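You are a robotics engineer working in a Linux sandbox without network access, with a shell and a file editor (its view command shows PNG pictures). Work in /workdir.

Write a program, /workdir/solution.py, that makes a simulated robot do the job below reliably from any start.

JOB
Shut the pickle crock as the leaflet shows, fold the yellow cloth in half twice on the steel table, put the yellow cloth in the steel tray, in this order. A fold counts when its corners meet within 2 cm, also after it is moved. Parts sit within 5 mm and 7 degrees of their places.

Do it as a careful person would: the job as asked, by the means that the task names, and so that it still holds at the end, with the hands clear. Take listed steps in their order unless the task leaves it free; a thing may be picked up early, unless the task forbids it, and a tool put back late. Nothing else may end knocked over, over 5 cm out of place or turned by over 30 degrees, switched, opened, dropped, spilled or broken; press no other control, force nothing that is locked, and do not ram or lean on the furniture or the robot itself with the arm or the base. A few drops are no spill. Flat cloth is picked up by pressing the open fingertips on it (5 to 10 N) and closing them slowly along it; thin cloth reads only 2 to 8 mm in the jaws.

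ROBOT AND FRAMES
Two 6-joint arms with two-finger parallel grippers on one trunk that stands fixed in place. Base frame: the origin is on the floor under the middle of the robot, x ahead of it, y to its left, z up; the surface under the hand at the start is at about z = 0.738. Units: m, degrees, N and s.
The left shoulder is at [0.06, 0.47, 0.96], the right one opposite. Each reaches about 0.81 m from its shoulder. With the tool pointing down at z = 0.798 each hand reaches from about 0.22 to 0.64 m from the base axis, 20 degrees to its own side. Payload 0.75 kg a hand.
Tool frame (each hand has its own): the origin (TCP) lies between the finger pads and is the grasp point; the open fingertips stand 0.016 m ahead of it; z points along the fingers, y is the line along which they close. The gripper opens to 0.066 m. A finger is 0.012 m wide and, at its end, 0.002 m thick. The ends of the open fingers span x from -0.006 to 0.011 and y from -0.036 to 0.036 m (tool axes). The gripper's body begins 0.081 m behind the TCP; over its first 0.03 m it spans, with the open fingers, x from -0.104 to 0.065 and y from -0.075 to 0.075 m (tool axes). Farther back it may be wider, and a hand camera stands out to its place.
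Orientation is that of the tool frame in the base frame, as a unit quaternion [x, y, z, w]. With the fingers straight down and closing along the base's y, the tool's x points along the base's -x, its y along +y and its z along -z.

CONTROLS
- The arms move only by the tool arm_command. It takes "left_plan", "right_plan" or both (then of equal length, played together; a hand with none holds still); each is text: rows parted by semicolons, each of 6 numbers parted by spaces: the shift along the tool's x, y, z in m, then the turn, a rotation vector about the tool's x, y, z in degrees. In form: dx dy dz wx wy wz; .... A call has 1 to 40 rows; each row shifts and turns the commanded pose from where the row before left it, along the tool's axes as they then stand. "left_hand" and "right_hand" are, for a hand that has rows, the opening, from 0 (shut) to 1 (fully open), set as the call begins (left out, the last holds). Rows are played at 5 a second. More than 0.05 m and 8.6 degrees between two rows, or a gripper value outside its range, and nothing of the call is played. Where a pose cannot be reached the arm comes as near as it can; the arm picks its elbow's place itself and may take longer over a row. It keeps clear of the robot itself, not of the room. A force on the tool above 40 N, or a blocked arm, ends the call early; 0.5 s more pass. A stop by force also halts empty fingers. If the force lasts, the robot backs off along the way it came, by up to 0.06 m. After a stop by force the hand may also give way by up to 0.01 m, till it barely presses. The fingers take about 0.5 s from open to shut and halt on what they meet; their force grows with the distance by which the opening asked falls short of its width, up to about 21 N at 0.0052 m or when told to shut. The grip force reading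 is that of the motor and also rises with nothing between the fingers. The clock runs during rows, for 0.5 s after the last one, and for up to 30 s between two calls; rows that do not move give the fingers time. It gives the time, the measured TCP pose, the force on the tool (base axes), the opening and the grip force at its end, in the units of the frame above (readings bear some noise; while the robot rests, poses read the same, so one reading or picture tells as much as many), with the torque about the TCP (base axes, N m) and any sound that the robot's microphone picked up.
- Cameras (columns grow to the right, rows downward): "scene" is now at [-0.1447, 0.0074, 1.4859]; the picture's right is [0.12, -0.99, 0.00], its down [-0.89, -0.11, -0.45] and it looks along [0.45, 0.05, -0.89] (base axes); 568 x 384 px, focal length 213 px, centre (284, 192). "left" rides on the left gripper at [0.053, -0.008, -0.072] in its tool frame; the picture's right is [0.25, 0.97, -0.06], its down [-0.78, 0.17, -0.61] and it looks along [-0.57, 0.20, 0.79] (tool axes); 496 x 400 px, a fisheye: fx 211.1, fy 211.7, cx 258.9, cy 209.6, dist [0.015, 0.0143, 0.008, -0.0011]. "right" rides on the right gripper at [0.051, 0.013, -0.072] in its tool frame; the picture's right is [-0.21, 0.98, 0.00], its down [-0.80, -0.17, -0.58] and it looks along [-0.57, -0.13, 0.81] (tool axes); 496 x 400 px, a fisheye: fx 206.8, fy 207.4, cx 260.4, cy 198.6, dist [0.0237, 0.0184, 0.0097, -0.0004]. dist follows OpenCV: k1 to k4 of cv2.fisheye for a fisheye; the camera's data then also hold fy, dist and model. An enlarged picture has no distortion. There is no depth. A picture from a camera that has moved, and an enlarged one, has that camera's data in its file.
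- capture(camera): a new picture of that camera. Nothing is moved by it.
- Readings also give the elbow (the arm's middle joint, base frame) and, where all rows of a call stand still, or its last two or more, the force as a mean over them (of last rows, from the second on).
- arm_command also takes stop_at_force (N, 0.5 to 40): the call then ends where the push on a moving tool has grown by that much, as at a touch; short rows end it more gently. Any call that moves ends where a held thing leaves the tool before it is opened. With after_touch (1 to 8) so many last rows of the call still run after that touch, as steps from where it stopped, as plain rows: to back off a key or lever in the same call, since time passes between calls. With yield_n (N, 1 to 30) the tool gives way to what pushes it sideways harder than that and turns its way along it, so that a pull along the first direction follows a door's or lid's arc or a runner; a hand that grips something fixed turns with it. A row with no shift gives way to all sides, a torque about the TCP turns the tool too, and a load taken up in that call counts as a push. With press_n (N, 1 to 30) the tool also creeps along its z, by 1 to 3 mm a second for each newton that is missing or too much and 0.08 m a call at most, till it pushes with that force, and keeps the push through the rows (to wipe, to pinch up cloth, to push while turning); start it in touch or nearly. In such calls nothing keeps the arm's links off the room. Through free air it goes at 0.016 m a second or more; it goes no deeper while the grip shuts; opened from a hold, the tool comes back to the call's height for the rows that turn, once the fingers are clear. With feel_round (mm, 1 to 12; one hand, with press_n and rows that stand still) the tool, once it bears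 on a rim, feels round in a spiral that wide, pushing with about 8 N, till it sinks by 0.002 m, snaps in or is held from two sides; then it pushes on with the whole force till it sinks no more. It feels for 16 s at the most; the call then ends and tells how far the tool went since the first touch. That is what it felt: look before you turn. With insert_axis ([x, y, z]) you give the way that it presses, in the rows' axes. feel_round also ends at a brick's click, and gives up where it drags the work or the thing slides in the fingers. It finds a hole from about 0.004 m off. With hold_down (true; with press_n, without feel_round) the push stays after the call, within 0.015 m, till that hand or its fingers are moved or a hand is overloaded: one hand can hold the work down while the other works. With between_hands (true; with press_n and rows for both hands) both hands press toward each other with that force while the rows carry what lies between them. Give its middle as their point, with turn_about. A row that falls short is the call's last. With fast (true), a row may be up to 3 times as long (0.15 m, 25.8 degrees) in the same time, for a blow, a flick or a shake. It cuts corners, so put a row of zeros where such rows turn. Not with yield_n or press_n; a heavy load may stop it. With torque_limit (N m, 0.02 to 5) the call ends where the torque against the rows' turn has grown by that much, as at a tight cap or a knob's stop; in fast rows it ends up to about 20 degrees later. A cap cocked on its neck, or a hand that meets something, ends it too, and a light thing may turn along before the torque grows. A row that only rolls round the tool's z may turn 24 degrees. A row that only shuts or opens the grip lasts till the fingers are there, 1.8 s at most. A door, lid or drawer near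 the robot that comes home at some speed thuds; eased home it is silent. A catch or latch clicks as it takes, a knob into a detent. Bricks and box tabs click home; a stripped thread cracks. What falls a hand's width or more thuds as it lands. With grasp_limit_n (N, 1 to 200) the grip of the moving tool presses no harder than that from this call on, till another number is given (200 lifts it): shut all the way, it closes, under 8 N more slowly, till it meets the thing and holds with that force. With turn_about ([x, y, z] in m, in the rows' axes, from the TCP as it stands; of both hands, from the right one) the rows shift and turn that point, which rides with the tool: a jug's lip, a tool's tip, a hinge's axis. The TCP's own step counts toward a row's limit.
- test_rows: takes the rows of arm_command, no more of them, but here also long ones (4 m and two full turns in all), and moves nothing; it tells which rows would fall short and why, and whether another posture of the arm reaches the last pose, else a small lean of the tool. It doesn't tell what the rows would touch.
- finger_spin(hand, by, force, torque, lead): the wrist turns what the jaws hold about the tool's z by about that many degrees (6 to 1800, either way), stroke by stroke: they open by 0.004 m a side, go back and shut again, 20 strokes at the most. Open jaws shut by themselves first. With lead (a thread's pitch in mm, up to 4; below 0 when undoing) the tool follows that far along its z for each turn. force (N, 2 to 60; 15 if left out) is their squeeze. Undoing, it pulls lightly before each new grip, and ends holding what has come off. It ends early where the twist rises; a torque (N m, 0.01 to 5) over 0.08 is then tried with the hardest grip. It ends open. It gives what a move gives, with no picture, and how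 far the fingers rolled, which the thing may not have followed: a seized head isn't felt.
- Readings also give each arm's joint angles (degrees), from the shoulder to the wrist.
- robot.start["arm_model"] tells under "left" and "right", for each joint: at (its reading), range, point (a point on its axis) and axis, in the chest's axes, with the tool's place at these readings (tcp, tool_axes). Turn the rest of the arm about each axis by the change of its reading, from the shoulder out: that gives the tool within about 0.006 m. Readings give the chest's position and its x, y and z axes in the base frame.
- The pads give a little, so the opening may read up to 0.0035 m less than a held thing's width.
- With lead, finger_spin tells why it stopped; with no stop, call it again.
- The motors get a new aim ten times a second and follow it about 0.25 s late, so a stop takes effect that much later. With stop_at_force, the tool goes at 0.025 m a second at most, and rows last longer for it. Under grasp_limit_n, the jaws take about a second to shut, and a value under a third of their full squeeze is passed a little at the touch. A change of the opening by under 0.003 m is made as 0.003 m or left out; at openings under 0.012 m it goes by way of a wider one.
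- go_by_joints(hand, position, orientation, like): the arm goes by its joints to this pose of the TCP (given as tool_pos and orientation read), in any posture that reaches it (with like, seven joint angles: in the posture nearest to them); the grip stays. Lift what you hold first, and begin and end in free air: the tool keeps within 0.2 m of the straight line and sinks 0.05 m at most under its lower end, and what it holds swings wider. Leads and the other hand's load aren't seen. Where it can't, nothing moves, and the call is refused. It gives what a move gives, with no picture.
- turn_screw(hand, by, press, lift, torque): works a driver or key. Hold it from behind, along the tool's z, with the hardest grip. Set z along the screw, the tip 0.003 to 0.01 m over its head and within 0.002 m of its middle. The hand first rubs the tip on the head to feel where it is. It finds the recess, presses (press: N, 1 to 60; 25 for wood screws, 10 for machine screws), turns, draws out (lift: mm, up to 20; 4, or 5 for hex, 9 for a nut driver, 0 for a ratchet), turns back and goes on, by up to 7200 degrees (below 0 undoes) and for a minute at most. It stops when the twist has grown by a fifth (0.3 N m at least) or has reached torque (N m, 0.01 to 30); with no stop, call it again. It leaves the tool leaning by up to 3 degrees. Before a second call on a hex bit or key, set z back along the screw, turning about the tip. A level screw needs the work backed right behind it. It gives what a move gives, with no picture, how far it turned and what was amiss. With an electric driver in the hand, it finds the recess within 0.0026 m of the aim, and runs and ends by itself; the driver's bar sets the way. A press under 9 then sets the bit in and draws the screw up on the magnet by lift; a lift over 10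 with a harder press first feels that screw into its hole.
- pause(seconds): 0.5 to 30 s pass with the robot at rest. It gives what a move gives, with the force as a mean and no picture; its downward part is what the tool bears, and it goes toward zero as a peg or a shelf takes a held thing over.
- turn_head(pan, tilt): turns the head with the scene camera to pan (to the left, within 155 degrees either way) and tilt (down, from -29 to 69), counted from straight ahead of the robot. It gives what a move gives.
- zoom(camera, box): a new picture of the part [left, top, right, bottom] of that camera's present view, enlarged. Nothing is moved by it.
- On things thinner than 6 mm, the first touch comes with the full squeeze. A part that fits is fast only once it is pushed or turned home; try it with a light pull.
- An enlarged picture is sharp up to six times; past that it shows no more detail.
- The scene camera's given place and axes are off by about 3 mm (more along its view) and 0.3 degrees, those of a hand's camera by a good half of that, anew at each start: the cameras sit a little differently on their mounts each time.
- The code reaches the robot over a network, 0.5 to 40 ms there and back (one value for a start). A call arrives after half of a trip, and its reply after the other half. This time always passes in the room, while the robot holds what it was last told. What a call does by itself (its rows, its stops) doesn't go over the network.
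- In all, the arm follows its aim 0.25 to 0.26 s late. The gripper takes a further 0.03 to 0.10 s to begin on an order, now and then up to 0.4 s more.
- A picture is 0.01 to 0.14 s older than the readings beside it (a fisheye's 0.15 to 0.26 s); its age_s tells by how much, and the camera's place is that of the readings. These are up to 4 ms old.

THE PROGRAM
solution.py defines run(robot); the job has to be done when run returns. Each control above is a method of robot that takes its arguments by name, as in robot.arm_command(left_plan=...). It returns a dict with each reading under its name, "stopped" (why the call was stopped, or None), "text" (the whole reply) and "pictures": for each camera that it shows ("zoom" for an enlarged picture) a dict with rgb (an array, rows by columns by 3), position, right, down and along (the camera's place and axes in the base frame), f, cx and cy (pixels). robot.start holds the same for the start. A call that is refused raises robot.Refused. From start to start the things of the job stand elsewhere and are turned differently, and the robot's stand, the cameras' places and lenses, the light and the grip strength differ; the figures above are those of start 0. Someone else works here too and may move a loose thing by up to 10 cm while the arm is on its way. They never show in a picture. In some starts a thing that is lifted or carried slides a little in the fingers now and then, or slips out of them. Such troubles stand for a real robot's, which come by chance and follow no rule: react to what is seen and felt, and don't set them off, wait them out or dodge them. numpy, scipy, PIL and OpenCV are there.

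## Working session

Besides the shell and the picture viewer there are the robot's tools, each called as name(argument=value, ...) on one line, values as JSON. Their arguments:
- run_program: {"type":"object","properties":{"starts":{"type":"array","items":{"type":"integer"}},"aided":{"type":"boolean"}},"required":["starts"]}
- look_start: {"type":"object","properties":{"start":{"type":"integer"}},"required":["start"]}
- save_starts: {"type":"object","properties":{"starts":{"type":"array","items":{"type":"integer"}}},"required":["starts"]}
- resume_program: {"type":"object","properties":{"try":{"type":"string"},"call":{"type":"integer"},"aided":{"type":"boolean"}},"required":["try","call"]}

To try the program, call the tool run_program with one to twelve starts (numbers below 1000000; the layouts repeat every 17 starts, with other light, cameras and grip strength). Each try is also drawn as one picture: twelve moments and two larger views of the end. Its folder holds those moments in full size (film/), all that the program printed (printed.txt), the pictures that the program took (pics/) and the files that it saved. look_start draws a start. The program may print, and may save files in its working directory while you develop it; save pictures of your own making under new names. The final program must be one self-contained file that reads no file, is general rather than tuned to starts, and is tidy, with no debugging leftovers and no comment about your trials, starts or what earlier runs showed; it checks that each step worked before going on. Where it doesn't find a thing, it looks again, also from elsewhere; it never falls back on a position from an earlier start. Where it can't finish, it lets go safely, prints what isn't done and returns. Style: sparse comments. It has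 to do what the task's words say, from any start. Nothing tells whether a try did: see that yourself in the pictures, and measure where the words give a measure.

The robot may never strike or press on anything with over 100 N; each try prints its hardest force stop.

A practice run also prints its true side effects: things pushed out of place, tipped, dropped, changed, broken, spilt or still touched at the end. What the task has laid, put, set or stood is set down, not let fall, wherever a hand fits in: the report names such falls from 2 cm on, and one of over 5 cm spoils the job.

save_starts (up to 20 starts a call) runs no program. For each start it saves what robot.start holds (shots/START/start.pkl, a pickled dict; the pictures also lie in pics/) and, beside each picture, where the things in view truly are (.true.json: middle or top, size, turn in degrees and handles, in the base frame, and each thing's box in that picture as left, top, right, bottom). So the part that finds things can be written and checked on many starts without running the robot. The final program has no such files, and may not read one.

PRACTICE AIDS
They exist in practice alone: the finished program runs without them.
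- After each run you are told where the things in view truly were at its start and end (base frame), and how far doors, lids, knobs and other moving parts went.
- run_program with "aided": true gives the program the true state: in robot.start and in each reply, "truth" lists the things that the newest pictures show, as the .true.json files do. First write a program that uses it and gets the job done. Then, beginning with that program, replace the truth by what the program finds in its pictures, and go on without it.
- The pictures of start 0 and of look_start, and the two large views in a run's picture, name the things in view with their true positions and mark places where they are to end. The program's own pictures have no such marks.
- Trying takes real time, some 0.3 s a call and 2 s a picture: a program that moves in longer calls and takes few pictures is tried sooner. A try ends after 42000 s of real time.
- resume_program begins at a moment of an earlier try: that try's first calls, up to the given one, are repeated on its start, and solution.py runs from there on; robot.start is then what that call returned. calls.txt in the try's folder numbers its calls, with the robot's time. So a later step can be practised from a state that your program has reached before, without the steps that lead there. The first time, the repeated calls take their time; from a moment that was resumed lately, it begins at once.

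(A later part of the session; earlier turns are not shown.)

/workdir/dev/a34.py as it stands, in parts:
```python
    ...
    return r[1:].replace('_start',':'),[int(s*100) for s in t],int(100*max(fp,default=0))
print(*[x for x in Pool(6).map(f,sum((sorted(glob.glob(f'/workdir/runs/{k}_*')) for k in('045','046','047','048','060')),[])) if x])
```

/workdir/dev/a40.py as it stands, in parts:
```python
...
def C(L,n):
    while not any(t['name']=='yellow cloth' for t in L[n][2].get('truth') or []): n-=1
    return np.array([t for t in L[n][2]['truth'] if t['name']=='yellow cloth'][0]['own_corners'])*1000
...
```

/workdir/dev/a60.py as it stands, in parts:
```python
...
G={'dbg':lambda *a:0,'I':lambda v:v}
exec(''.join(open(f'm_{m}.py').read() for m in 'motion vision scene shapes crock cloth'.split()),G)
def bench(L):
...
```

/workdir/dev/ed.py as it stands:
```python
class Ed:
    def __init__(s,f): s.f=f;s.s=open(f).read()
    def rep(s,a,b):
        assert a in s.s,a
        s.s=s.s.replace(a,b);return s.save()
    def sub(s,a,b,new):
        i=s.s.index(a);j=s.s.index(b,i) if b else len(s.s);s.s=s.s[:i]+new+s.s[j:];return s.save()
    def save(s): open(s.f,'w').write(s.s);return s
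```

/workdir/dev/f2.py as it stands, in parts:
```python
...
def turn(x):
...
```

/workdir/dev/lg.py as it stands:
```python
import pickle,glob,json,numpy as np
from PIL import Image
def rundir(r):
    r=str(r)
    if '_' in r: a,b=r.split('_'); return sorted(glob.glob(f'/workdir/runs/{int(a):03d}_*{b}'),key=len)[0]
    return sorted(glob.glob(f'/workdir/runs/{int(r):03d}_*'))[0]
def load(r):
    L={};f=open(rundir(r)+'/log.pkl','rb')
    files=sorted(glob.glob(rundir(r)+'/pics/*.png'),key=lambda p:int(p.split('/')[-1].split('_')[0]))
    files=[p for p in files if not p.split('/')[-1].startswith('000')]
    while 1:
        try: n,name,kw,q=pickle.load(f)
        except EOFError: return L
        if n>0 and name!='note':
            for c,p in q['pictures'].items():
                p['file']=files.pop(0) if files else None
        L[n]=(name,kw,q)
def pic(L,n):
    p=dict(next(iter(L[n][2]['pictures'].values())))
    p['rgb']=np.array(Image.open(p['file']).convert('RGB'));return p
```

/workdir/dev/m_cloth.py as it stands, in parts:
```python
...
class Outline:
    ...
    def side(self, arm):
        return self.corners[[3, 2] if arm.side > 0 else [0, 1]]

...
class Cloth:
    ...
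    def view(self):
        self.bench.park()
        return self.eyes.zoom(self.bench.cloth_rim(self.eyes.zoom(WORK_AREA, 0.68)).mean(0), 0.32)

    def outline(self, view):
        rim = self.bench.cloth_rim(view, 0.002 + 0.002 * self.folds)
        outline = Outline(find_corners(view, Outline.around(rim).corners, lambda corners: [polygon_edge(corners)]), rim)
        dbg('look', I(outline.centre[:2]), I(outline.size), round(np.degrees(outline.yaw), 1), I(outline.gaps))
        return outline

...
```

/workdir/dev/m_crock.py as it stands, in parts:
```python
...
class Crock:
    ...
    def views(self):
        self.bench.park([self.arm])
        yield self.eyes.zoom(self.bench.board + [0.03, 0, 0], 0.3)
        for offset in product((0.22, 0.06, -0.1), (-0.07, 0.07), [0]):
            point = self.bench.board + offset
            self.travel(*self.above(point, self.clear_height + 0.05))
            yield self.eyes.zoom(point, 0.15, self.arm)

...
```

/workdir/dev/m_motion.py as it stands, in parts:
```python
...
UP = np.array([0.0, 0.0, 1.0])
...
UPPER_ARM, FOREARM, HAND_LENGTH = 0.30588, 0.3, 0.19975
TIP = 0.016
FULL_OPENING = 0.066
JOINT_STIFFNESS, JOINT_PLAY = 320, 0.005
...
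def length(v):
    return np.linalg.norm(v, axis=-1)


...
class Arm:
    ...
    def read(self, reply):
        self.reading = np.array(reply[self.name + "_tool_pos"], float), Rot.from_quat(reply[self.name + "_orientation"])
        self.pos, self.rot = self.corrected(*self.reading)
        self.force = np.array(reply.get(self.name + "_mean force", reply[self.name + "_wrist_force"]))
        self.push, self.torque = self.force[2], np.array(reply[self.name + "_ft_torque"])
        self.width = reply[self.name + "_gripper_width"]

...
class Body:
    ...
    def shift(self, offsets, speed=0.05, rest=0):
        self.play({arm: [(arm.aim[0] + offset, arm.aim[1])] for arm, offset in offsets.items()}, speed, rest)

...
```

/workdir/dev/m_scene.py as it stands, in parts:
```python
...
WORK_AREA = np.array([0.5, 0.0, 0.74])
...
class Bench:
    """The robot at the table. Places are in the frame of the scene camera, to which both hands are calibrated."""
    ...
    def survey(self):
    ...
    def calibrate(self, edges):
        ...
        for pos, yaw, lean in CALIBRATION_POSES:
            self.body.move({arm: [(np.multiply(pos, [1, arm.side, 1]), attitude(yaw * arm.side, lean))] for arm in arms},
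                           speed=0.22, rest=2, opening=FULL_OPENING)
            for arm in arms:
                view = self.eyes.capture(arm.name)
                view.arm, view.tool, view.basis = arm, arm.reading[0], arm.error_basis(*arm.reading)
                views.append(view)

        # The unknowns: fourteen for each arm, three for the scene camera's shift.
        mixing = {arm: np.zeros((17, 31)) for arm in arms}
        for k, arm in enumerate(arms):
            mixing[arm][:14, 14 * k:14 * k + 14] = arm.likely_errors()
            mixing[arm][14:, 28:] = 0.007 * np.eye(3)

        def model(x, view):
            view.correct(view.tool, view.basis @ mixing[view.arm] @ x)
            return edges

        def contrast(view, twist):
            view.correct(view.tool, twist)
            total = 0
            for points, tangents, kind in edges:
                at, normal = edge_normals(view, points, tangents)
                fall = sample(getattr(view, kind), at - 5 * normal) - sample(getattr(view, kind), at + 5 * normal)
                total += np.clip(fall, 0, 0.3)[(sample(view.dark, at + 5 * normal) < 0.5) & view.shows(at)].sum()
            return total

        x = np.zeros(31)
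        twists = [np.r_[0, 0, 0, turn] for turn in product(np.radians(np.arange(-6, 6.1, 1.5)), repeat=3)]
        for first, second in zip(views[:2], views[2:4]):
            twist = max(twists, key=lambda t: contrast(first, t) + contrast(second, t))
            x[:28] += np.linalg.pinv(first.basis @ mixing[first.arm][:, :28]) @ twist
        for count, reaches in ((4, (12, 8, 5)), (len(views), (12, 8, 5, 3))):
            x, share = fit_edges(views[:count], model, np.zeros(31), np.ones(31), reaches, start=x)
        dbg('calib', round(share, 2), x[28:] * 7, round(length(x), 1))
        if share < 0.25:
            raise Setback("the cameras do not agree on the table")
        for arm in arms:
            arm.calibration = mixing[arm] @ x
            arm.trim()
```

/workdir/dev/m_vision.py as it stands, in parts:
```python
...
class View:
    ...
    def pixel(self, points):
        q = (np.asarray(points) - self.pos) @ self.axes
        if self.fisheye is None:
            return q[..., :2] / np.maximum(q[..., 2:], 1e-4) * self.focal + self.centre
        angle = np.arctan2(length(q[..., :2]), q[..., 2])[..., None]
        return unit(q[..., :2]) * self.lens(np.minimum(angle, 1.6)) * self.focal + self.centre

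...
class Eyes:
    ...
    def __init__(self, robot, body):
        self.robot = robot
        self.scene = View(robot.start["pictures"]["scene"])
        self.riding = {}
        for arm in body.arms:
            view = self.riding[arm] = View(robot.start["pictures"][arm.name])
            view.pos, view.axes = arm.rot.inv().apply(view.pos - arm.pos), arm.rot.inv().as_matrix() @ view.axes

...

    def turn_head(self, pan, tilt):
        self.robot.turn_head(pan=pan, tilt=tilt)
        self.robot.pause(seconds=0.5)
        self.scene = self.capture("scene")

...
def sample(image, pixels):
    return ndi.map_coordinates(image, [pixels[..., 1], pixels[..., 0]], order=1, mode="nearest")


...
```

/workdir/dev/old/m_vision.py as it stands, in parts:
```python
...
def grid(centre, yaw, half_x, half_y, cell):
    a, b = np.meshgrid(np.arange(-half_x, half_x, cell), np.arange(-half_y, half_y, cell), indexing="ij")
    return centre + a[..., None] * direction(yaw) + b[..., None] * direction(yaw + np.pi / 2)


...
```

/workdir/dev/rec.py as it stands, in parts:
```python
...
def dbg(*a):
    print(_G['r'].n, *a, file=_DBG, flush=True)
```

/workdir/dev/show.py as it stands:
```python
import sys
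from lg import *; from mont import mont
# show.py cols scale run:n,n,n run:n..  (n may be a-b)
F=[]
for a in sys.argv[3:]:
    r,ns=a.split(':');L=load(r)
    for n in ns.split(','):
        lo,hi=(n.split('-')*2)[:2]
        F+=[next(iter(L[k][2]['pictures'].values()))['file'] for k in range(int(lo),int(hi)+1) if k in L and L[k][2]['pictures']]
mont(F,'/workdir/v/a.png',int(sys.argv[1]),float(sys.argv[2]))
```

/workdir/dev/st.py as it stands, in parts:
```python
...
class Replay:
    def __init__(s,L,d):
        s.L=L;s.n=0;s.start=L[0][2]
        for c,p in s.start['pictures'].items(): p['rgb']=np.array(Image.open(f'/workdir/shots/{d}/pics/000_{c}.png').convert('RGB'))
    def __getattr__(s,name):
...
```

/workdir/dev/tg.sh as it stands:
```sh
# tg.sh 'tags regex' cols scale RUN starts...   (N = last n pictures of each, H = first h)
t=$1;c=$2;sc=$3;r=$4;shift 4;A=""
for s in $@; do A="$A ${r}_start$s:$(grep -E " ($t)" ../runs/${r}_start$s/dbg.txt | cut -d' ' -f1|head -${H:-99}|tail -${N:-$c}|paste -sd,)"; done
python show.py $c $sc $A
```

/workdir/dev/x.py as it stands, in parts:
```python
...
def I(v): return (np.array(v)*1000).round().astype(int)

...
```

View /workdir/v/a.png

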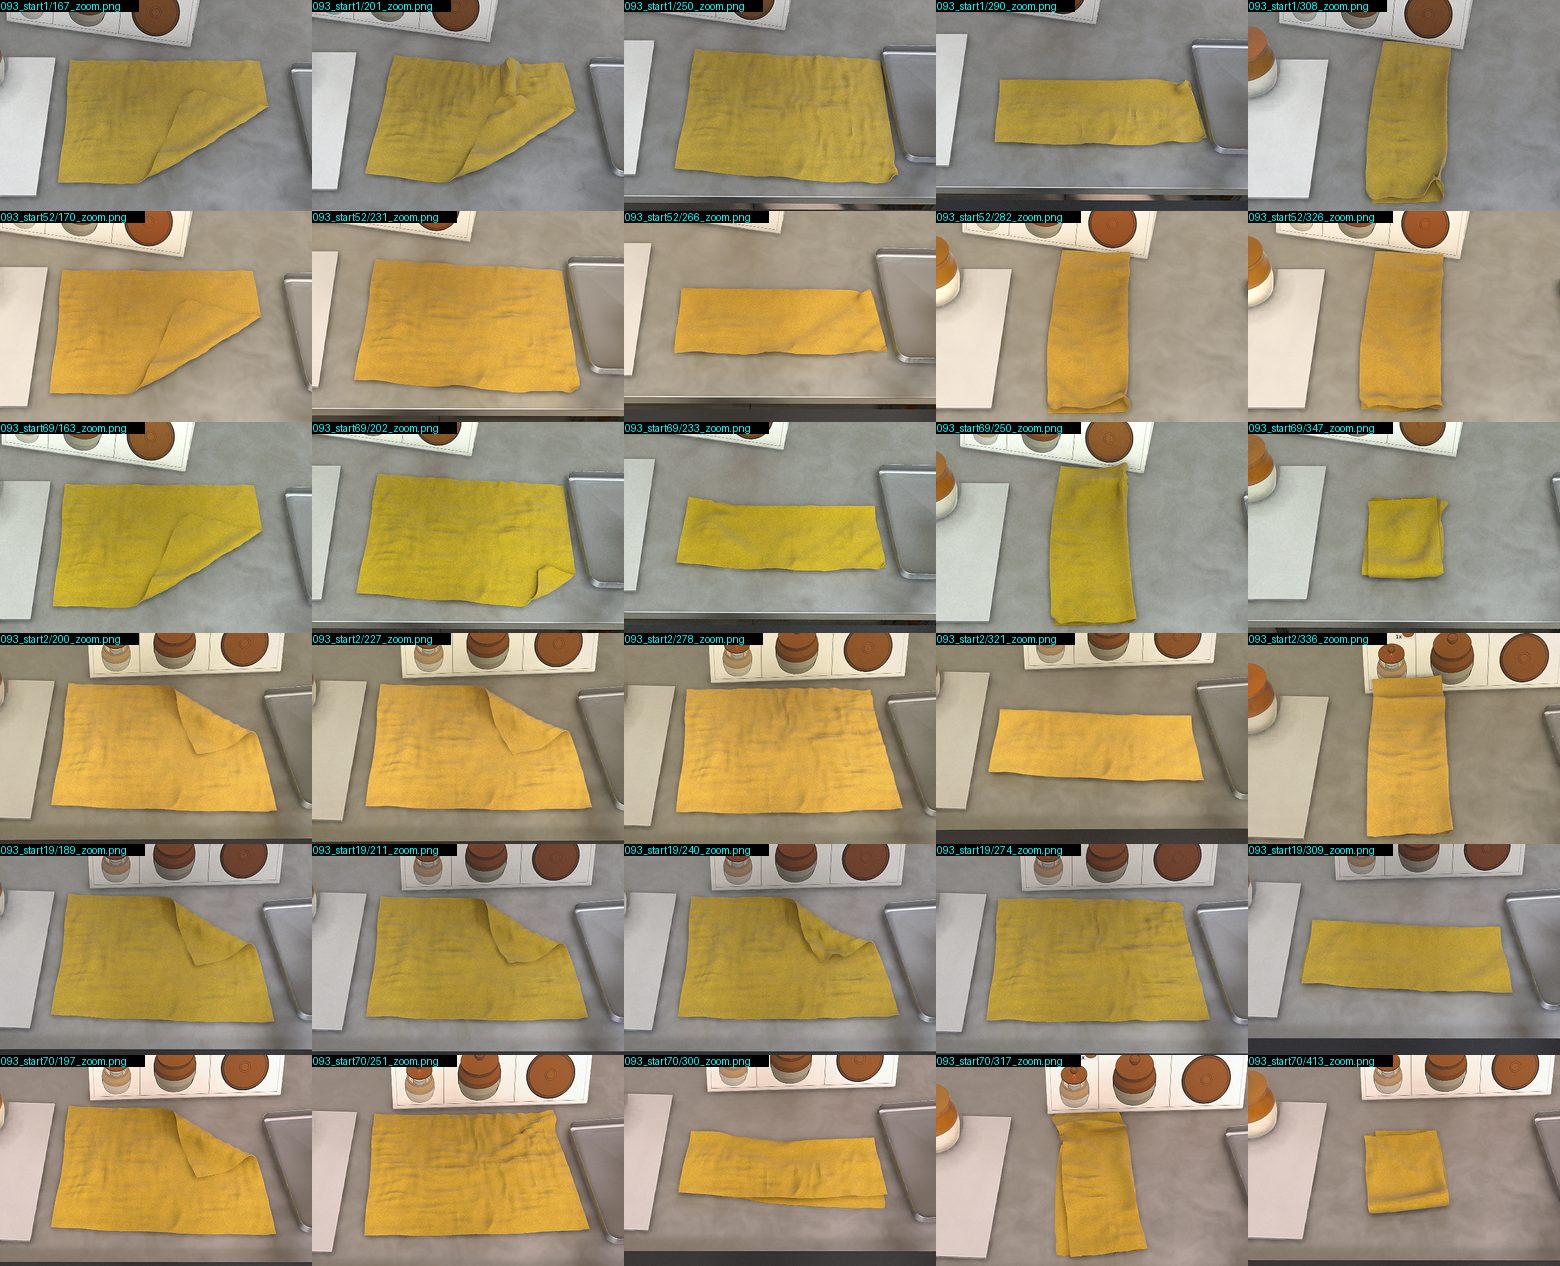

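```bash
cd /workdir/dev && cat a40.py; python a40.py 87 93
```

```text
import sys,re,os
from lg import *
from scipy.spatial.transform import Rotation as Rot
np.set_printoptions(linewidth=200,precision=1,suppress=True)
def C(L,n):
    while not any(t['name']=='yellow cloth' for t in L[n][2].get('truth') or []): n-=1
    return np.array([t for t in L[n][2]['truth'] if t['name']=='yellow cloth'][0]['own_corners'])*1000
if __name__=='__main__':
  R=[]
  for d in sorted(glob.glob('/workdir/runs/0*')):
    run=int(d.split('/')[-1][:3])
    if not int(sys.argv[1])<=run<=int(sys.argv[2]) or not os.path.exists(d+'/dbg.txt'): continue
    s=d.split('start')[-1];D=[l.split() for l in open(d+'/dbg.txt')]
    H=[i for i,l in enumerate(D) if l[1:2]==['hang']]
    if not H: continue
    L=load(f'{run}_start{s}')
    for i in H:
        n=int(D[i][0]);h=C(L,n)
        if h[:,2].max()>880: continue
        k=n
        while not(L[k][0]=='arm_command' and L[k][2]['left_gripper_width']>.04): k-=1
        m=k
        while L[m+1][1].get('left_hand') is not None: m+=1
        j=k
        while L[j][0]=='arm_command': j-=1
        a,b=C(L,j),C(L,m);e=n
        while e+1 in L and not (L[e][0]=='arm_command' and L[e][2]['left_gripper_width']>.02): e+=1
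        f=C(L,e)
        if np.linalg.norm(a[0]-a[3])<280 or a[0,0]>a[3,0]: continue
        for hand,(p,q) in(('left',(0,3)),('right',(1,2))):
            u=(a[q]-a[p]);u/=np.linalg.norm(u);tip=lambda n:np.array(L[n][2][hand+'_tool_pos'])*1000+Rot.from_quat(L[n][2][hand+'_orientation']).apply([0,0,16])
            R.append((run,int(s),hand=='left',(tip(k)-(a[p]+a[q])/2)@u,(tip(m)-tip(k))@u,(b[p]-a[p])@u,-(b[q]-a[q])@u,h[p,2]-h[q,2],f[q,0]-f[p,0],f[q,1]-f[p,1],L[n-1][2][hand+'_gripper_width']*1000,np.linalg.norm(a[q]-a[p]),*tip(k)[:2],*a[q][:2],*f[q][:2]))
  R=np.array(R);np.save('/tmp/f1.npy',R)
  for a,b in zip(R[::2],R[1::2]): print('%d s%-2d'%tuple(a[:2]),*['%4.0f'%v for v in a[3:10]],'%4.1f'%a[10],' |',*['%4.0f'%v for v in b[3:10]],'%4.1f'%b[10])
87 s19    1    1   20   13   -3    9    5  1.8  |   11    0   16   15  -16   17   10  1.8
87 s2     2    1   21   14   -2   10    4  1.9  |    7    0   16   11   -9   15    6  1.9
87 s35    2    1   18   14    0    7    0  1.9  |  -40    0   16   17   28   -5  -13  1.8
87 s36    0    1   22   17   -2   11    7  1.9  |    3    1   22   18   20  -18   10  1.9
87 s52    4    1   20    8    1    8    1  2.2  |  -12   -0   14   21   28  -12  -12  2.2
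87 s53    2    0   23   22   -3   29  -54  1.8  |    8   -0   11   13  -10   15   13  1.8
87 s69    4   -0   21   11    0    4    2  1.8  |  -46   -0   12   19   12   -7   -8  2.1
87 s70    1   -1   18   19    0    8    4  1.8  |    3    1   41   16   -6   -2   -2  2.1
88 s43   -1    0   19   16   -1   13    4  1.9  |    0   -0   20   19    1    3    1  1.9
88 s51    2   -2   18   18    1    4    2  1.8  |   -1   -0   17   21    1    2    0  1.8
88 s54    3    1   24   13    0    2    2  1.8  |   -2   -0   15   23    0    5   -2  2.0
88 s55   -1    1   19   11   -1    2   -6  2.0  |    0   -0   19   42  -20   29   -6  2.0
88 s64    2    1   19   15   -1    8    5  1.8  |   -1    0   19   21    4    4    2  1.8
88 s66    1    1   21   15   -2    9    2  1.8  |    0    2   22   18    2    3    2  2.1
88 s67    1    1   25   23   -2   18  -27  2.0  |    2    1   19   17    3    3    6  2.1
88 s73    3   -1   19   15   -1   11    4  1.9  |   -0    1   23   17    4    6    2  1.9
88 s74   -0    0   20   15   -2   11    8  2.0  |   -6   -1   18   26   20  -12    6  2.2
88 s75    2    0   18   17   -1    5    2  1.9  |   -4    0   13   25    1    3    0  1.9
88 s76    3   -1   21   15    0    4    2  1.9  |    3   -1   21   16    2    3    0  1.9
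89 s10    0    0   18   15    0    8    4  2.0  |   -0    0   18   22    2    3    2  2.1
89 s11   -1   -1   15   19   -1    9    3  2.0  |    3    1   23   15    2    5    0  2.0
89 s12   -4    2   12   17    0   10    6  2.0  |   -6    0   16   23   -1    6    2  2.0
89 s13    4    0   22   12   -1    3    3  2.0  |   -4   -1   12   24    1    2    1  2.2
89 s14   -0    3   21   13   -1    3    3  2.0  |   -1   -1   18   24    0    4   -1  2.0
89 s3     0    0   16   17   -2    3    2  1.8  |   -0   -1   18   20    1    3    0  1.8
89 s4    -1   -0   16   17    0    4    2  1.9  |    0    0   18   19    1    4   -1  1.9
89 s5     1   -0   19   17    0    8    3  1.9  |   -1    0   21   18    2    2    2  2.3
89 s6    -4    1   18   18    1   10   -3  2.0  |   -2    1   19   22    2    1    0  2.0
89 s7    -1    1   18   18   -1    4    0  2.0  |   -1   -0   19   22    1    2    0  2.0
89 s8    -2   -0   16   20    0    7    3  1.8  |    1   -0   21   19    1    3    1  1.8
89 s9     0    0   13   19    1    6    0  1.8  |   -2    2   19   17    3    8   -2  2.1
93 s1    -1    1   17   15    0    3    0  2.0  |   -9    0   18   19   22    4   -8  1.8
93 s18    1    1   19   14    0    3    1  1.9  |  -46    1   14   18   14   -1  -11  1.9
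93 s19    2   -1   18   14   -4   14    5  1.8  |    4    1   13   13  -10   16    8  1.8
93 s2    -1    1   17   17   -1    6    2  1.9  |    3    1   13   16   -5   13    6  1.9
93 s35    6   -0   20   12    1   12    0  1.9  |  -22    1   19   15   32  -18  -26  1.9
93 s36   -2    2   20   17   -2    3    2  1.9  |    4    0   11   16   -8   13    4  1.9
93 s52    1    1   18   17    0    8    3  2.2  |   -2    0   22   14   21   -3   -5  1.9
93 s69    5   -1   23   13   -2   31  -37  1.8  |  -46   -0   11   21   13   -3   -5  1.8
93 s70    1    1   18   18    0   11    4  1.8  |   -4    0   21   14   24  -24    9  1.8
```

```bash
cd /workdir; cd dev; H=2 N=1 sh tg.sh 'hang' 5 0.55 093 1 52 69 19 70 18 35 2 36
```

```text
(no output)
```

View /workdir/v/a.png

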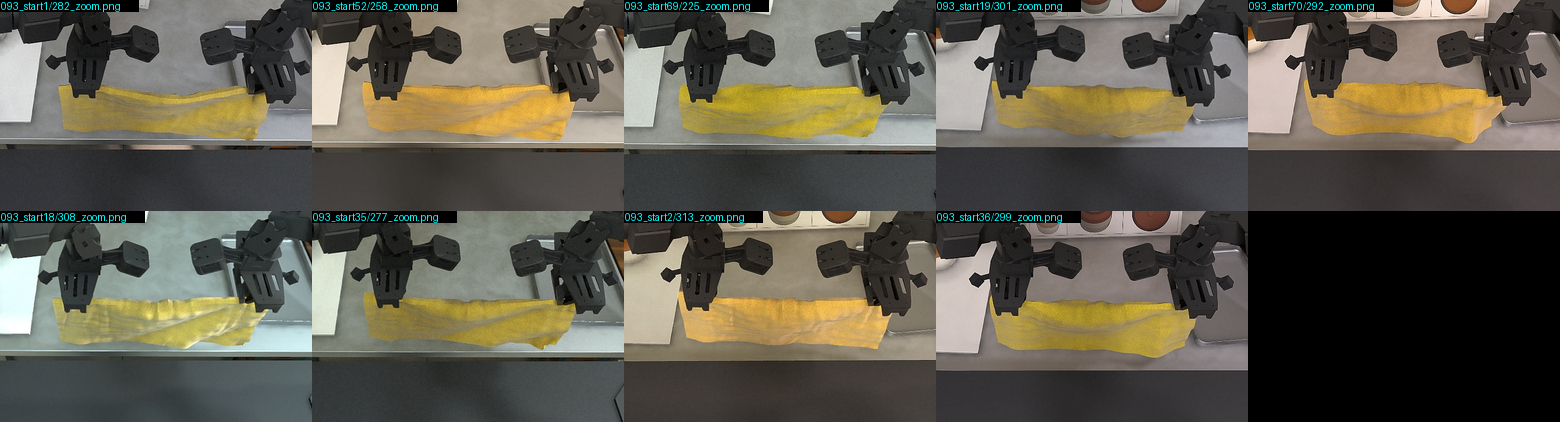

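```bash
cd /workdir/dev && python a40.py 51 93 > /tmp/f1.txt; python - <<'E'
import numpy as np
R=np.load('/tmp/f1.npy');R=R[~np.isin(R[:,1]%17,(1,2))]
for left in(1,0):
    r=R[R[:,2]==left];print('left' if left else 'right',len(r))
    off=(r[:,5]-r[:,6])/2;rd=r[:,3]+r[:,4]/2
    for name,v in(('true',off),('read',rd)):
      print(name)
      for lo in range(-10,10,2):
        m=(np.clip(v,-9.9,9.9)>=lo)&(np.clip(v,-9.9,9.9)<lo+2)
        if m.any():
            q=r[m];bad=(q[:,8]<-4)|(q[:,8]>15)|(abs(q[:,9])>12)
            print(' ',lo,m.sum(),'dx %.1f'%q[~bad,8].mean() if (~bad).any() else '',[(int(a[0]),int(a[7]),int(a[8]),int(a[9])) for a in q[bad]] if name=='true' else bad.sum())
E
```

```text
left 115
true
  -4 11 dx 6.8 [(55, 2, 18, -3), (59, 20, -7, -3)]
  -2 35 dx 6.2 [(61, 20, -11, -13)]
  0 39 dx 6.7 [(88, -2, 18, -27)]
  2 17 dx 6.1 [(54, 11, -3, -13)]
  4 9 dx 2.6 [(59, 27, -16, -5), (59, 15, -9, -2)]
  6 3 dx 1.0 [(54, 18, -13, -4)]
  8 1  [(55, 20, -16, -7)]
read
  -6 15 dx 5.3 5
  -4 24 dx 6.8 2
  -2 32 dx 6.8 0
  0 29 dx 5.5 1
  2 13 dx 5.5 1
  4 2 dx 3.0 0
right 115
true
  -10 2  [(79, -20, 28, -11), (88, -20, 29, -6)]
  -8 3 dx 2.3 []
  -6 4 dx 4.0 []
  -4 25 dx 4.3 [(88, 20, -12, 6)]
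  -2 25 dx 3.5 []
  0 34 dx 3.7 []
  2 20 dx 4.5 []
  4 2 dx 5.5 []
read
  -8 1  1
  -6 7 dx 4.6 0
  -4 16 dx 3.7 0
  -2 37 dx 3.6 1
  0 36 dx 4.1 1
  2 16 dx 4.4 0
  4 2 dx 3.0 0
```

```bash
cd /workdir/dev && nproc && cat > a70.py <<'E'
import sys,os
from lg import *
from multiprocessing import Pool
G={'dbg':lambda *a:0,'I':lambda v:0}
exec(''.join(open(f'm_{m}.py').read() for m in 'motion vision scene shapes crock cloth'.split()),G)
from scipy.spatial.transform import Rotation as Rot
from a40 import C
class Replay:
    def __init__(s,L,d):
        s.L=L;s.n=0;s.start=L[0][2]
        for c,p in s.start['pictures'].items(): p['rgb']=np.array(Image.open(f'/workdir/shots/{d}/pics/000_{c}.png').convert('RGB'))
    def __getattr__(s,name):
        def call(**kw):
            s.n+=1;assert s.L[s.n][0]==name,(s.n,name);q=s.L[s.n][2]
            for p in q['pictures'].values(): p['rgb']=np.array(Image.open(p['file']).convert('RGB'))
            return q
        return call
def one(r):
  try:
    st=r.split('start')[1];L=load(r);B=G['Bench'](Replay(L,st));B.survey();c=G['Cloth'](B)
    D=[l.split() for l in open(rundir(r)+'/dbg.txt')];n=[int(l[0]) for l in D if l[1:2]==['hang']][0]
    k=n
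    while not(L[k][0]=='arm_command' and L[k][2]['left_gripper_width']>.04): k-=1
    j=[int(l[0]) for l in D if l[1:2]==['look'] and int(l[0])<k][-1]
    o=c.outline(G['View'](pic(L,j),.9));T=C(L,j)/1000;out=[int(st)]
    for a,(p,q) in zip(B.body.arms,((0,3),(1,2))):
        a.read(L[k][2]);mid=o.side(a).mean(0);tm=(T[p]+T[q])/2;u=o.ahead
        raw=a.reading[0]+a.reading[1].apply([0,0,.016]);cal=a.pos+a.rot.apply([0,0,.016])
        m=k
        while L[m][2][a.name+'_gripper_width']>.017: m+=1
        b=C(L,m)/1000;t=C(L,k)/1000
        mv=(np.array(L[m][2][a.name+'_tool_pos'])-a.reading[0])@u
        out+=[(mid-tm)@u*1e3,(cal-raw)@u*1e3,((mid-tm)-(cal-raw))@u*1e3,(cal-mid)@u*1e3,(raw-tm)@u*1e3]
    return out
  except Exception as e: print(r,repr(e))
if __name__=='__main__':
    rs=[d.split('/')[-1] for k in sys.argv[1:] for d in sorted(glob.glob(f'/workdir/runs/{k}_*'))]
    R=np.array([r for r in Pool(4).map(one,rs) if r]);np.set_printoptions(precision=1,suppress=True,linewidth=200)
    print('s | vis cal net exec raw');print(R);print(R.mean(0),R.std(0),sep='\n')
E
time OMP_NUM_THREADS=1 python a70.py 088 089
```

```text
2
088_start65 IndexError('list index out of range')
s | vis cal net exec raw
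[[ 43.   -2.6   1.   -3.6   2.4  -1.3   0.2  -0.8   1.   -0.4   0.6]
 [ 51.    5.7   6.5  -0.8   3.2   2.5   7.8   8.3  -0.5  -0.9  -1.3]
 [ 54.    2.6   0.9   1.7   1.5   3.2  -0.   -0.4   0.3  -2.4  -2.1]
 [ 55.   -1.3  -2.    0.7  -0.7   0.   -2.8  -4.7   1.8  -1.9  -0.1]
 [ 64.    1.4   1.9  -0.5   2.8   2.3   2.4   1.5   1.   -1.7  -0.8]
 [ 66.    4.3   5.9  -1.5   3.3   1.7   6.1   5.    1.1  -0.9   0.2]
 [ 67.   -0.7  -0.1  -0.6   1.6   1.    0.   -4.5   4.5  -2.2   2.3]
 [ 73.    3.4   1.    2.4   0.9   3.3   6.    4.1   1.9  -2.   -0.1]
 [ 74.   -4.7  -0.5  -4.2   3.5  -0.6  -7.6  -5.   -2.6  -4.2  -6.8]
 [ 75.    3.3   2.3   1.    0.6   1.6   6.3   7.   -0.7  -3.4  -4.1]
 [ 76.   -1.1  -1.1   0.    3.3   3.3   2.3  -1.1   3.4  -0.2   3.2]
 [ 10.    8.5  10.7  -2.2   2.3   0.1  11.5  10.4   1.1  -1.4  -0.3]
 [ 11.    3.6   6.5  -2.8   2.2  -0.6   4.    1.2   2.8  -0.4   2.4]
 [ 12.    0.    3.9  -3.9  -0.6  -4.5   5.    6.6  -1.6  -3.8  -5.4]
 [ 13.    0.2  -0.5   0.8   3.1   3.9   3.    3.5  -0.5  -3.8  -4.3]
 [ 14.  -10.4  -8.4  -2.    1.9  -0.2  -7.8  -7.7  -0.1  -0.2  -0.3]
 [  3.    1.3   1.2   0.1   0.2   0.3   2.3   1.6   0.7  -0.9  -0.2]
 [  4.    1.2   2.3  -1.2   0.   -1.1   5.1  -0.2   5.3  -4.5   0.8]
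 [  5.   -2.3  -2.4   0.1   1.2   1.2   0.7  -0.2   0.9  -1.8  -0.9]
 [  6.   -3.2   2.1  -5.3   0.4  -5.    1.   -0.1   1.2  -3.5  -2.3]
 [  7.    3.1   3.6  -0.5  -0.5  -1.    5.5   5.    0.5  -1.   -0.5]
 [  8.    2.    4.9  -2.9   1.1  -1.7   6.3   3.7   2.5  -1.8   0.7]
 [  9.    4.    5.5  -1.5   1.9   0.4   6.6   6.1   0.6  -2.4  -1.8]]
[34.8  0.8  2.  -1.2  1.6  0.4  2.8  1.7  1.1 -2.  -0.9]
[28.5  3.9  3.8  1.9  1.3  2.2  4.5  4.5  1.8  1.3  2.4]
real	1m16.932s
user	2m17.579s
sys	0m1.292s
```

```bash
cd /workdir/dev && sed -n '1,/class Eyes/p' m_vision.py && cat > a71.py <<'E'
from lg import *
import cv2
G={'dbg':lambda *a:0,'I':lambda v:0}
exec(''.join(open(f'm_{m}.py').read() for m in 'motion vision scene'.split()),G)
globals().update({k:v for k,v in G.items() if k[0]!='_'})
class R: pass
rows=[]
for s in range(0,77,6):
    r=R();r.start=pickle.load(open(f'/workdir/shots/{s}/start.pkl','rb'));B=Bench(r);row=[]
    for a in B.body.arms:
        v=B.eyes.riding[a];px=v.pixel(grid(np.array([0,0,TIP]),0,.025,.06,.0004)).astype(np.float32)
        im=cv2.remap(r.start['pictures'][a.name]['rgb'],px[...,0],px[...,1],cv2.INTER_CUBIC)
        for y in(-.033,.033): cv2.circle(im,(int((y+.06)/.0004),int(.036/.0004)),2,(255,0,0),-1)
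        row.append(im)
    rows.append(np.hstack(row))
Image.fromarray(np.hstack([np.vstack(rows[:6]),np.vstack(rows[6:12])])).save('/workdir/v/a.png')
E
python a71.py
```

```text
# ---------------------------------------------------------------- pictures

LEAST_STEP = {"light": 0.04, "line": 0.03, "warm": 0.07, "yellow": 0.1, "stone": 0.15}


class View:
    """A picture, its camera, and the maps in which edges are sought."""

    def __init__(self, picture, distance=0.25):
        self.rgb = picture["rgb"]
        self.given = (np.array(picture["position"], float),
                      Rot.from_matrix(np.transpose([picture[k] for k in ("right", "down", "along")])))
        self.pos, self.axes = self.given[0], self.given[1].as_matrix()
        self.focal = np.array([picture["f"], picture.get("fy", picture["f"])])
        self.centre = np.array([picture["cx"], picture["cy"]]) - 0.5
        self.fisheye = picture.get("dist") if picture.get("model") == "fisheye" else None
        self.size = np.array(self.rgb.shape[1::-1])
        self.scale = picture["f"] / distance
        soft = cv2.GaussianBlur(self.rgb.astype(np.float32), (0, 0), 0.8)
        red, green, blue = np.moveaxis(soft, 2, 0)
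        self.dark = (soft.max(2) < 0.27 * np.percentile(soft.max(2), 90)).astype(np.float32)
        self.light = np.log(soft.mean(2) + 15)
        self.warm = 2 * (red - blue) / (red + blue + 30)
        self.yellow = 2 * (np.minimum(red, green) - blue) / (green + blue + 30)
        self.ruddy = (red - green) / np.maximum(red - blue, 10)

    @cached_property
    def stone(self):
        """About 1 where the picture is speckled, 0 on plain faces, steps and thin lines."""
        def disc(width):
            return cv2.getStructuringElement(cv2.MORPH_ELLIPSE, (2 * round(width * self.scale / 2) + 3,) * 2)

        grain = disc(0.0035)
        speckle = cv2.morphologyEx(self.light, cv2.MORPH_CLOSE, grain) - cv2.morphologyEx(self.light, cv2.MORPH_OPEN, grain)
        speckle = cv2.morphologyEx(cv2.morphologyEx(speckle, cv2.MORPH_CLOSE, grain), cv2.MORPH_OPEN, disc(0.007))
        return cv2.GaussianBlur(np.clip(speckle / 0.25 - 0.4, 0, 1), (0, 0), 1.0)

    def correct(self, about, twist):
        turn = Rot.from_rotvec(twist[3:])
        self.pos, self.axes = about + twist[:3] + turn.apply(self.given[0] - about), (turn * self.given[1]).as_matrix()

    def lens(self, angle):
        return angle * (1 + sum(k * angle ** (2 * i + 2) for i, k in enumerate(self.fisheye)))

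    def pixel(self, points):
        q = (np.asarray(points) - self.pos) @ self.axes
        if self.fisheye is None:
            return q[..., :2] / np.maximum(q[..., 2:], 1e-4) * self.focal + self.centre
        angle = np.arctan2(length(q[..., :2]), q[..., 2])[..., None]
        return unit(q[..., :2]) * self.lens(np.minimum(angle, 1.6)) * self.focal + self.centre

    def ray(self, pixels):
        m = (np.asarray(pixels, float) - self.centre) / self.focal
        return unit(np.concatenate([m, np.ones_like(m[..., :1])], -1)) @ self.axes.T

    def point(self, pixels, z):
        d = self.ray(pixels)
        return self.pos + d * (z - self.pos[2]) / np.minimum(d[..., 2:], -1e-3)

    def shows(self, pixels, margin=3):
        return np.all((pixels > margin) & (pixels < self.size - 1 - margin), axis=-1)


class Eyes:
```

View /workdir/v/a.png

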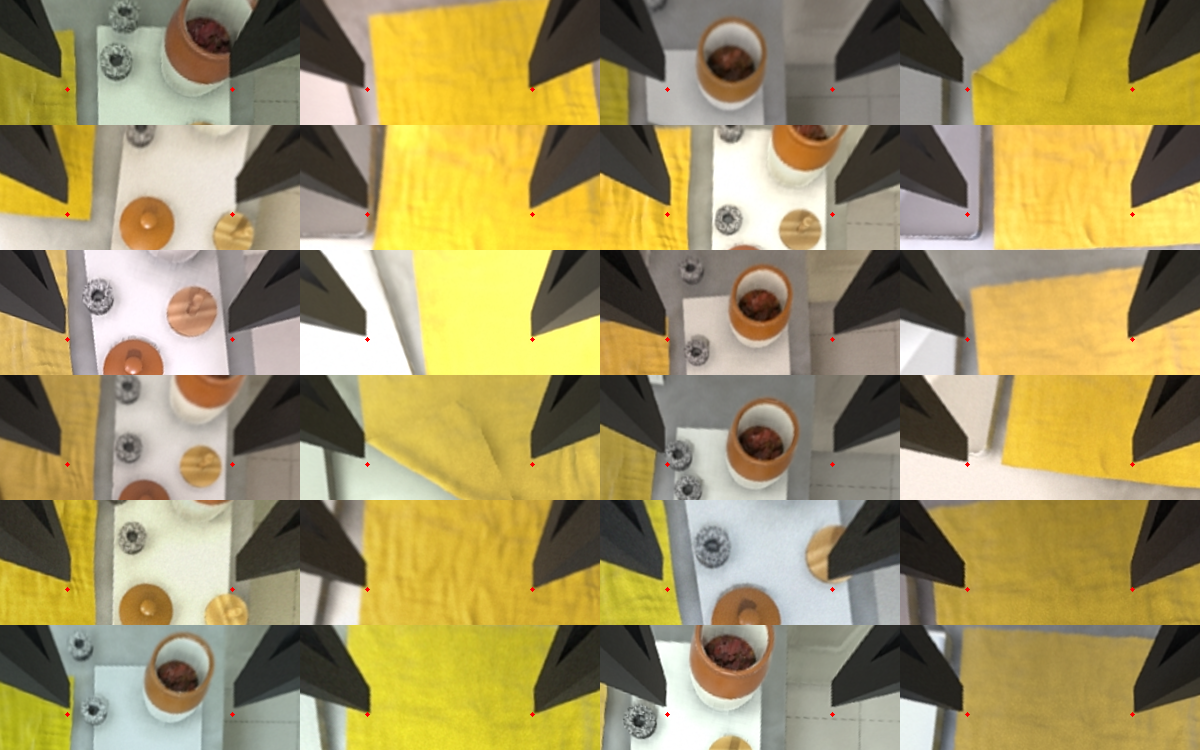

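```bash
cd /workdir/dev && python - <<'E'
from ed import Ed
e=Ed('m_vision.py')
e.rep("""        self.riding = {}
""","""        self.riding, self.mount = {}, {arm: np.zeros(3) for arm in body.arms}
""")
e.rep("""    def turn_head(self""",'''    def find_mount(self, arm, views):
        """Finds how far off its given place a hand's camera sits, from where it sees the open fingertips."""
        camera, light, steps = self.riding[arm], np.mean([view.light for view in views], 0), np.arange(-0.007, 0.007, 0.0001)

        def rim(point, out):
            profile = sample(light, camera.pixel(point + np.outer(steps, out)))
            return point + steps[ndi.gaussian_filter1d(profile, 4, order=1).argmax()] * np.array(out)

        tips = np.array([[TIP_CORNER, side * FULL_OPENING / 2, TIP] for side in (-1, 1)])
        faces = [rim(tip - [0.006, 0, 0], [0, -np.sign(tip[1]), 0]) for tip in tips]
        seen = np.array([[rim(face * [1, 1.05, 1], [1, 0, 0])[0] + 0, *face[1:]] for face in np.add(faces, [0.005, 0, 0])])
        self.seen = seen #D
        self.mount[arm] = tips.mean(0) - FULL_OPENING / length(seen[1] - seen[0]) * (seen.mean(0) - camera.pos) - camera.pos

    def turn_head(self''')
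e=Ed('m_motion.py')
e.rep("TIP = 0.016\n","TIP, TIP_CORNER = 0.016, 0.008\n")
E
cat > a71.py <<'E'
from lg import *
import cv2
G={'dbg':lambda *a:0,'I':lambda v:0}
exec(''.join(open(f'm_{m}.py').read() for m in 'motion vision scene'.split()),G)
globals().update({k:v for k,v in G.items() if k[0]!='_'})
class R: pass
rows=[]
for s in range(0,77):
    r=R();r.start=pickle.load(open(f'/workdir/shots/{s}/start.pkl','rb'));B=Bench(r);row=[]
    for a in B.body.arms:
        B.eyes.find_mount(a,[B.eyes.riding[a]]);row+=[*B.eyes.mount[a]*1e3,a.width*1e3,(B.eyes.seen[1,0]-B.eyes.seen[0,0])*1e3]
    rows.append(row)
R=np.array(rows);np.set_printoptions(precision=1,suppress=True,linewidth=200);print(R.mean(0),R.std(0),R.min(0),R.max(0),sep='\n')
S=[43,51,54,55,64,66,73,74,75,76,10,11,12,13,14,3,4,5,6,7,8,9]
d=np.array([-.9,-1.2,3,3.7,-1.8,-1.3,2.1,-1,-.1,.7,-.8,-3.2,-3.9,1.9,-.9,-.7,-.5,-.2,-1.4,-.5,-3.1,-4.9])
print(R[S,1],np.corrcoef(R[S,1],d)[0,1],np.polyfit(R[S,1],d,1))
E
python a71.py
```

```text
[ 0.8  0.5  0.5 66.  -0.4 -1.2  1.1  0.6 66.   0.4]
[1.6 1.2 2.  0.1 0.5 1.4 1.  1.5 0.1 0.2]
[-2.7 -5.  -7.6 65.9 -3.  -5.  -1.8 -3.6 65.9  0. ]
[ 6.   4.   4.5 66.1  0.4  1.7  3.7  3.6 66.1  0.7]
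[ 1.9  0.1  0.8  0.5  0.8  0.7 -2.3  0.1 -0.6 -0.5  0.7  4.   1.2 -0.8  1.   1.1  1.  -0.5 -0.3  0.7  1.9 -0.8] -0.37881102116727977 [-0.6 -0.4]
```

```bash
cd /workdir/dev && python - <<'E'
from ed import Ed
e=Ed('m_vision.py')
e.sub("    def find_mount(self","    def turn_head(self",'''    def find_mount(self, arm, views):
        """Finds how far off its given place a hand's camera sits, from where these pictures show the open fingertips."""
        camera, light, steps = self.riding[arm], np.mean([view.light for view in views], 0), np.arange(-0.006, 0.006, 0.0001)

        def rim(point, out):
            line = point + np.outer(steps, out)
            return line[ndi.gaussian_filter1d(sample(light, camera.pixel(line)), 4, order=1).argmax()]

        faces = np.array([rim([0.002, side * FULL_OPENING / 2, TIP], [0, -side, 0]) for side in (-1, 1)])
        corner = np.mean([rim(face * [1, 1.05, 1] + [0.005, 0, 0], [1, 0, 0]) for face in faces], 0)
        place = [0.008, 0, TIP] + (camera.pos - corner) * FULL_OPENING / length(faces[1] - faces[0])
        self.mount[arm] = np.clip(place - camera.pos, -0.004, 0.004) @ camera.axes
        dbg('mount', I(10 * (place - camera.pos)))
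        for view in views:
            view.remount(self.mount[arm])

''')
e.rep("""    def correct(self, about""","""    def remount(self, shift):
        self.given = self.given[0] + self.given[1].apply(shift), self.given[1]

    def correct(self, about""")
e.rep("""        if arm:
            view.correct(""","""        if arm:
            view.remount(self.mount[arm])
            view.correct(""")
Ed('m_motion.py').rep("TIP, TIP_CORNER = 0.016, 0.008\n","TIP = 0.016\n")
e=Ed('m_scene.py')
e.rep("""        # The unknowns: fourteen for each arm, three for the scene camera's shift.
        mixing = {arm: np.zeros((17, 31)) for arm in arms}
        for k, arm in enumerate(arms):
""","""        # The unknowns: fourteen for each arm, three for the scene camera's shift, one for its turn.
        mixing = {arm: np.zeros((17, 32)) for arm in arms}
        for k, arm in enumerate(arms):
            self.eyes.find_mount(arm, views[k::2])
""")
e.rep("""            mixing[arm][14:, 28:] = 0.007 * np.eye(3)
""","""            mixing[arm][14:, 28:] = 0.007 * np.c_[np.eye(3), np.cross(UP, arm.shoulder - WORK_AREA)]
            mixing[arm][0, 31] = 0.007
""")
e.rep("x = np.zeros(31)","x = np.zeros(32)").rep("np.zeros(31), np.ones(31)","np.zeros(32), np.ones(32)")
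e=Ed('a70.py')
e.rep("        out+=[","""        h=k
        while L[h][2][a.name+'_tool_pos'][2]<a.reading[0][2]+.009: h-=1
        m=k
        while L[m+1][1].get('left_hand') is not None: m+=1
        b=C(L,m)/1000;true=((b[p]+b[q]-T[p]-T[q])/2-np.array(L[m][2][a.name+'_tool_pos'])+a.reading[0])@u*1e3
        out+=[true,(a.reading[0]-L[h][2][a.name+'_tool_pos'])@u*1e3,""")
e.rep("print('s | vis cal net exec raw');print(R);","print('s | true drift vis cal net exec raw');np.save('/tmp/a70.npy',R);R=R[~np.isin(R[:,0],(55,67))];print([np.std(R[:,a]-R[:,b]).round(1) for a,b in((1,6),(1,7),(8,13),(8,14),(6,2),(13,9))]);")
E
OMP_NUM_THREADS=1 python a70.py 088 089
```

```text
s | true drift vis cal net exec raw
[np.float64(1.8), np.float64(1.6), np.float64(1.6), np.float64(1.5), np.float64(1.5), np.float64(1.3)]
[32.3  0.6 -0.4  1.   2.  -1.   1.4  0.4 -1.  -0.4  3.2  3.1  0.1 -1.2 -1.1]
[28.6  2.2  0.8  4.   3.7  1.8  1.7  2.3  2.5  1.2  4.5  4.2  1.2  1.7  2.4]
```

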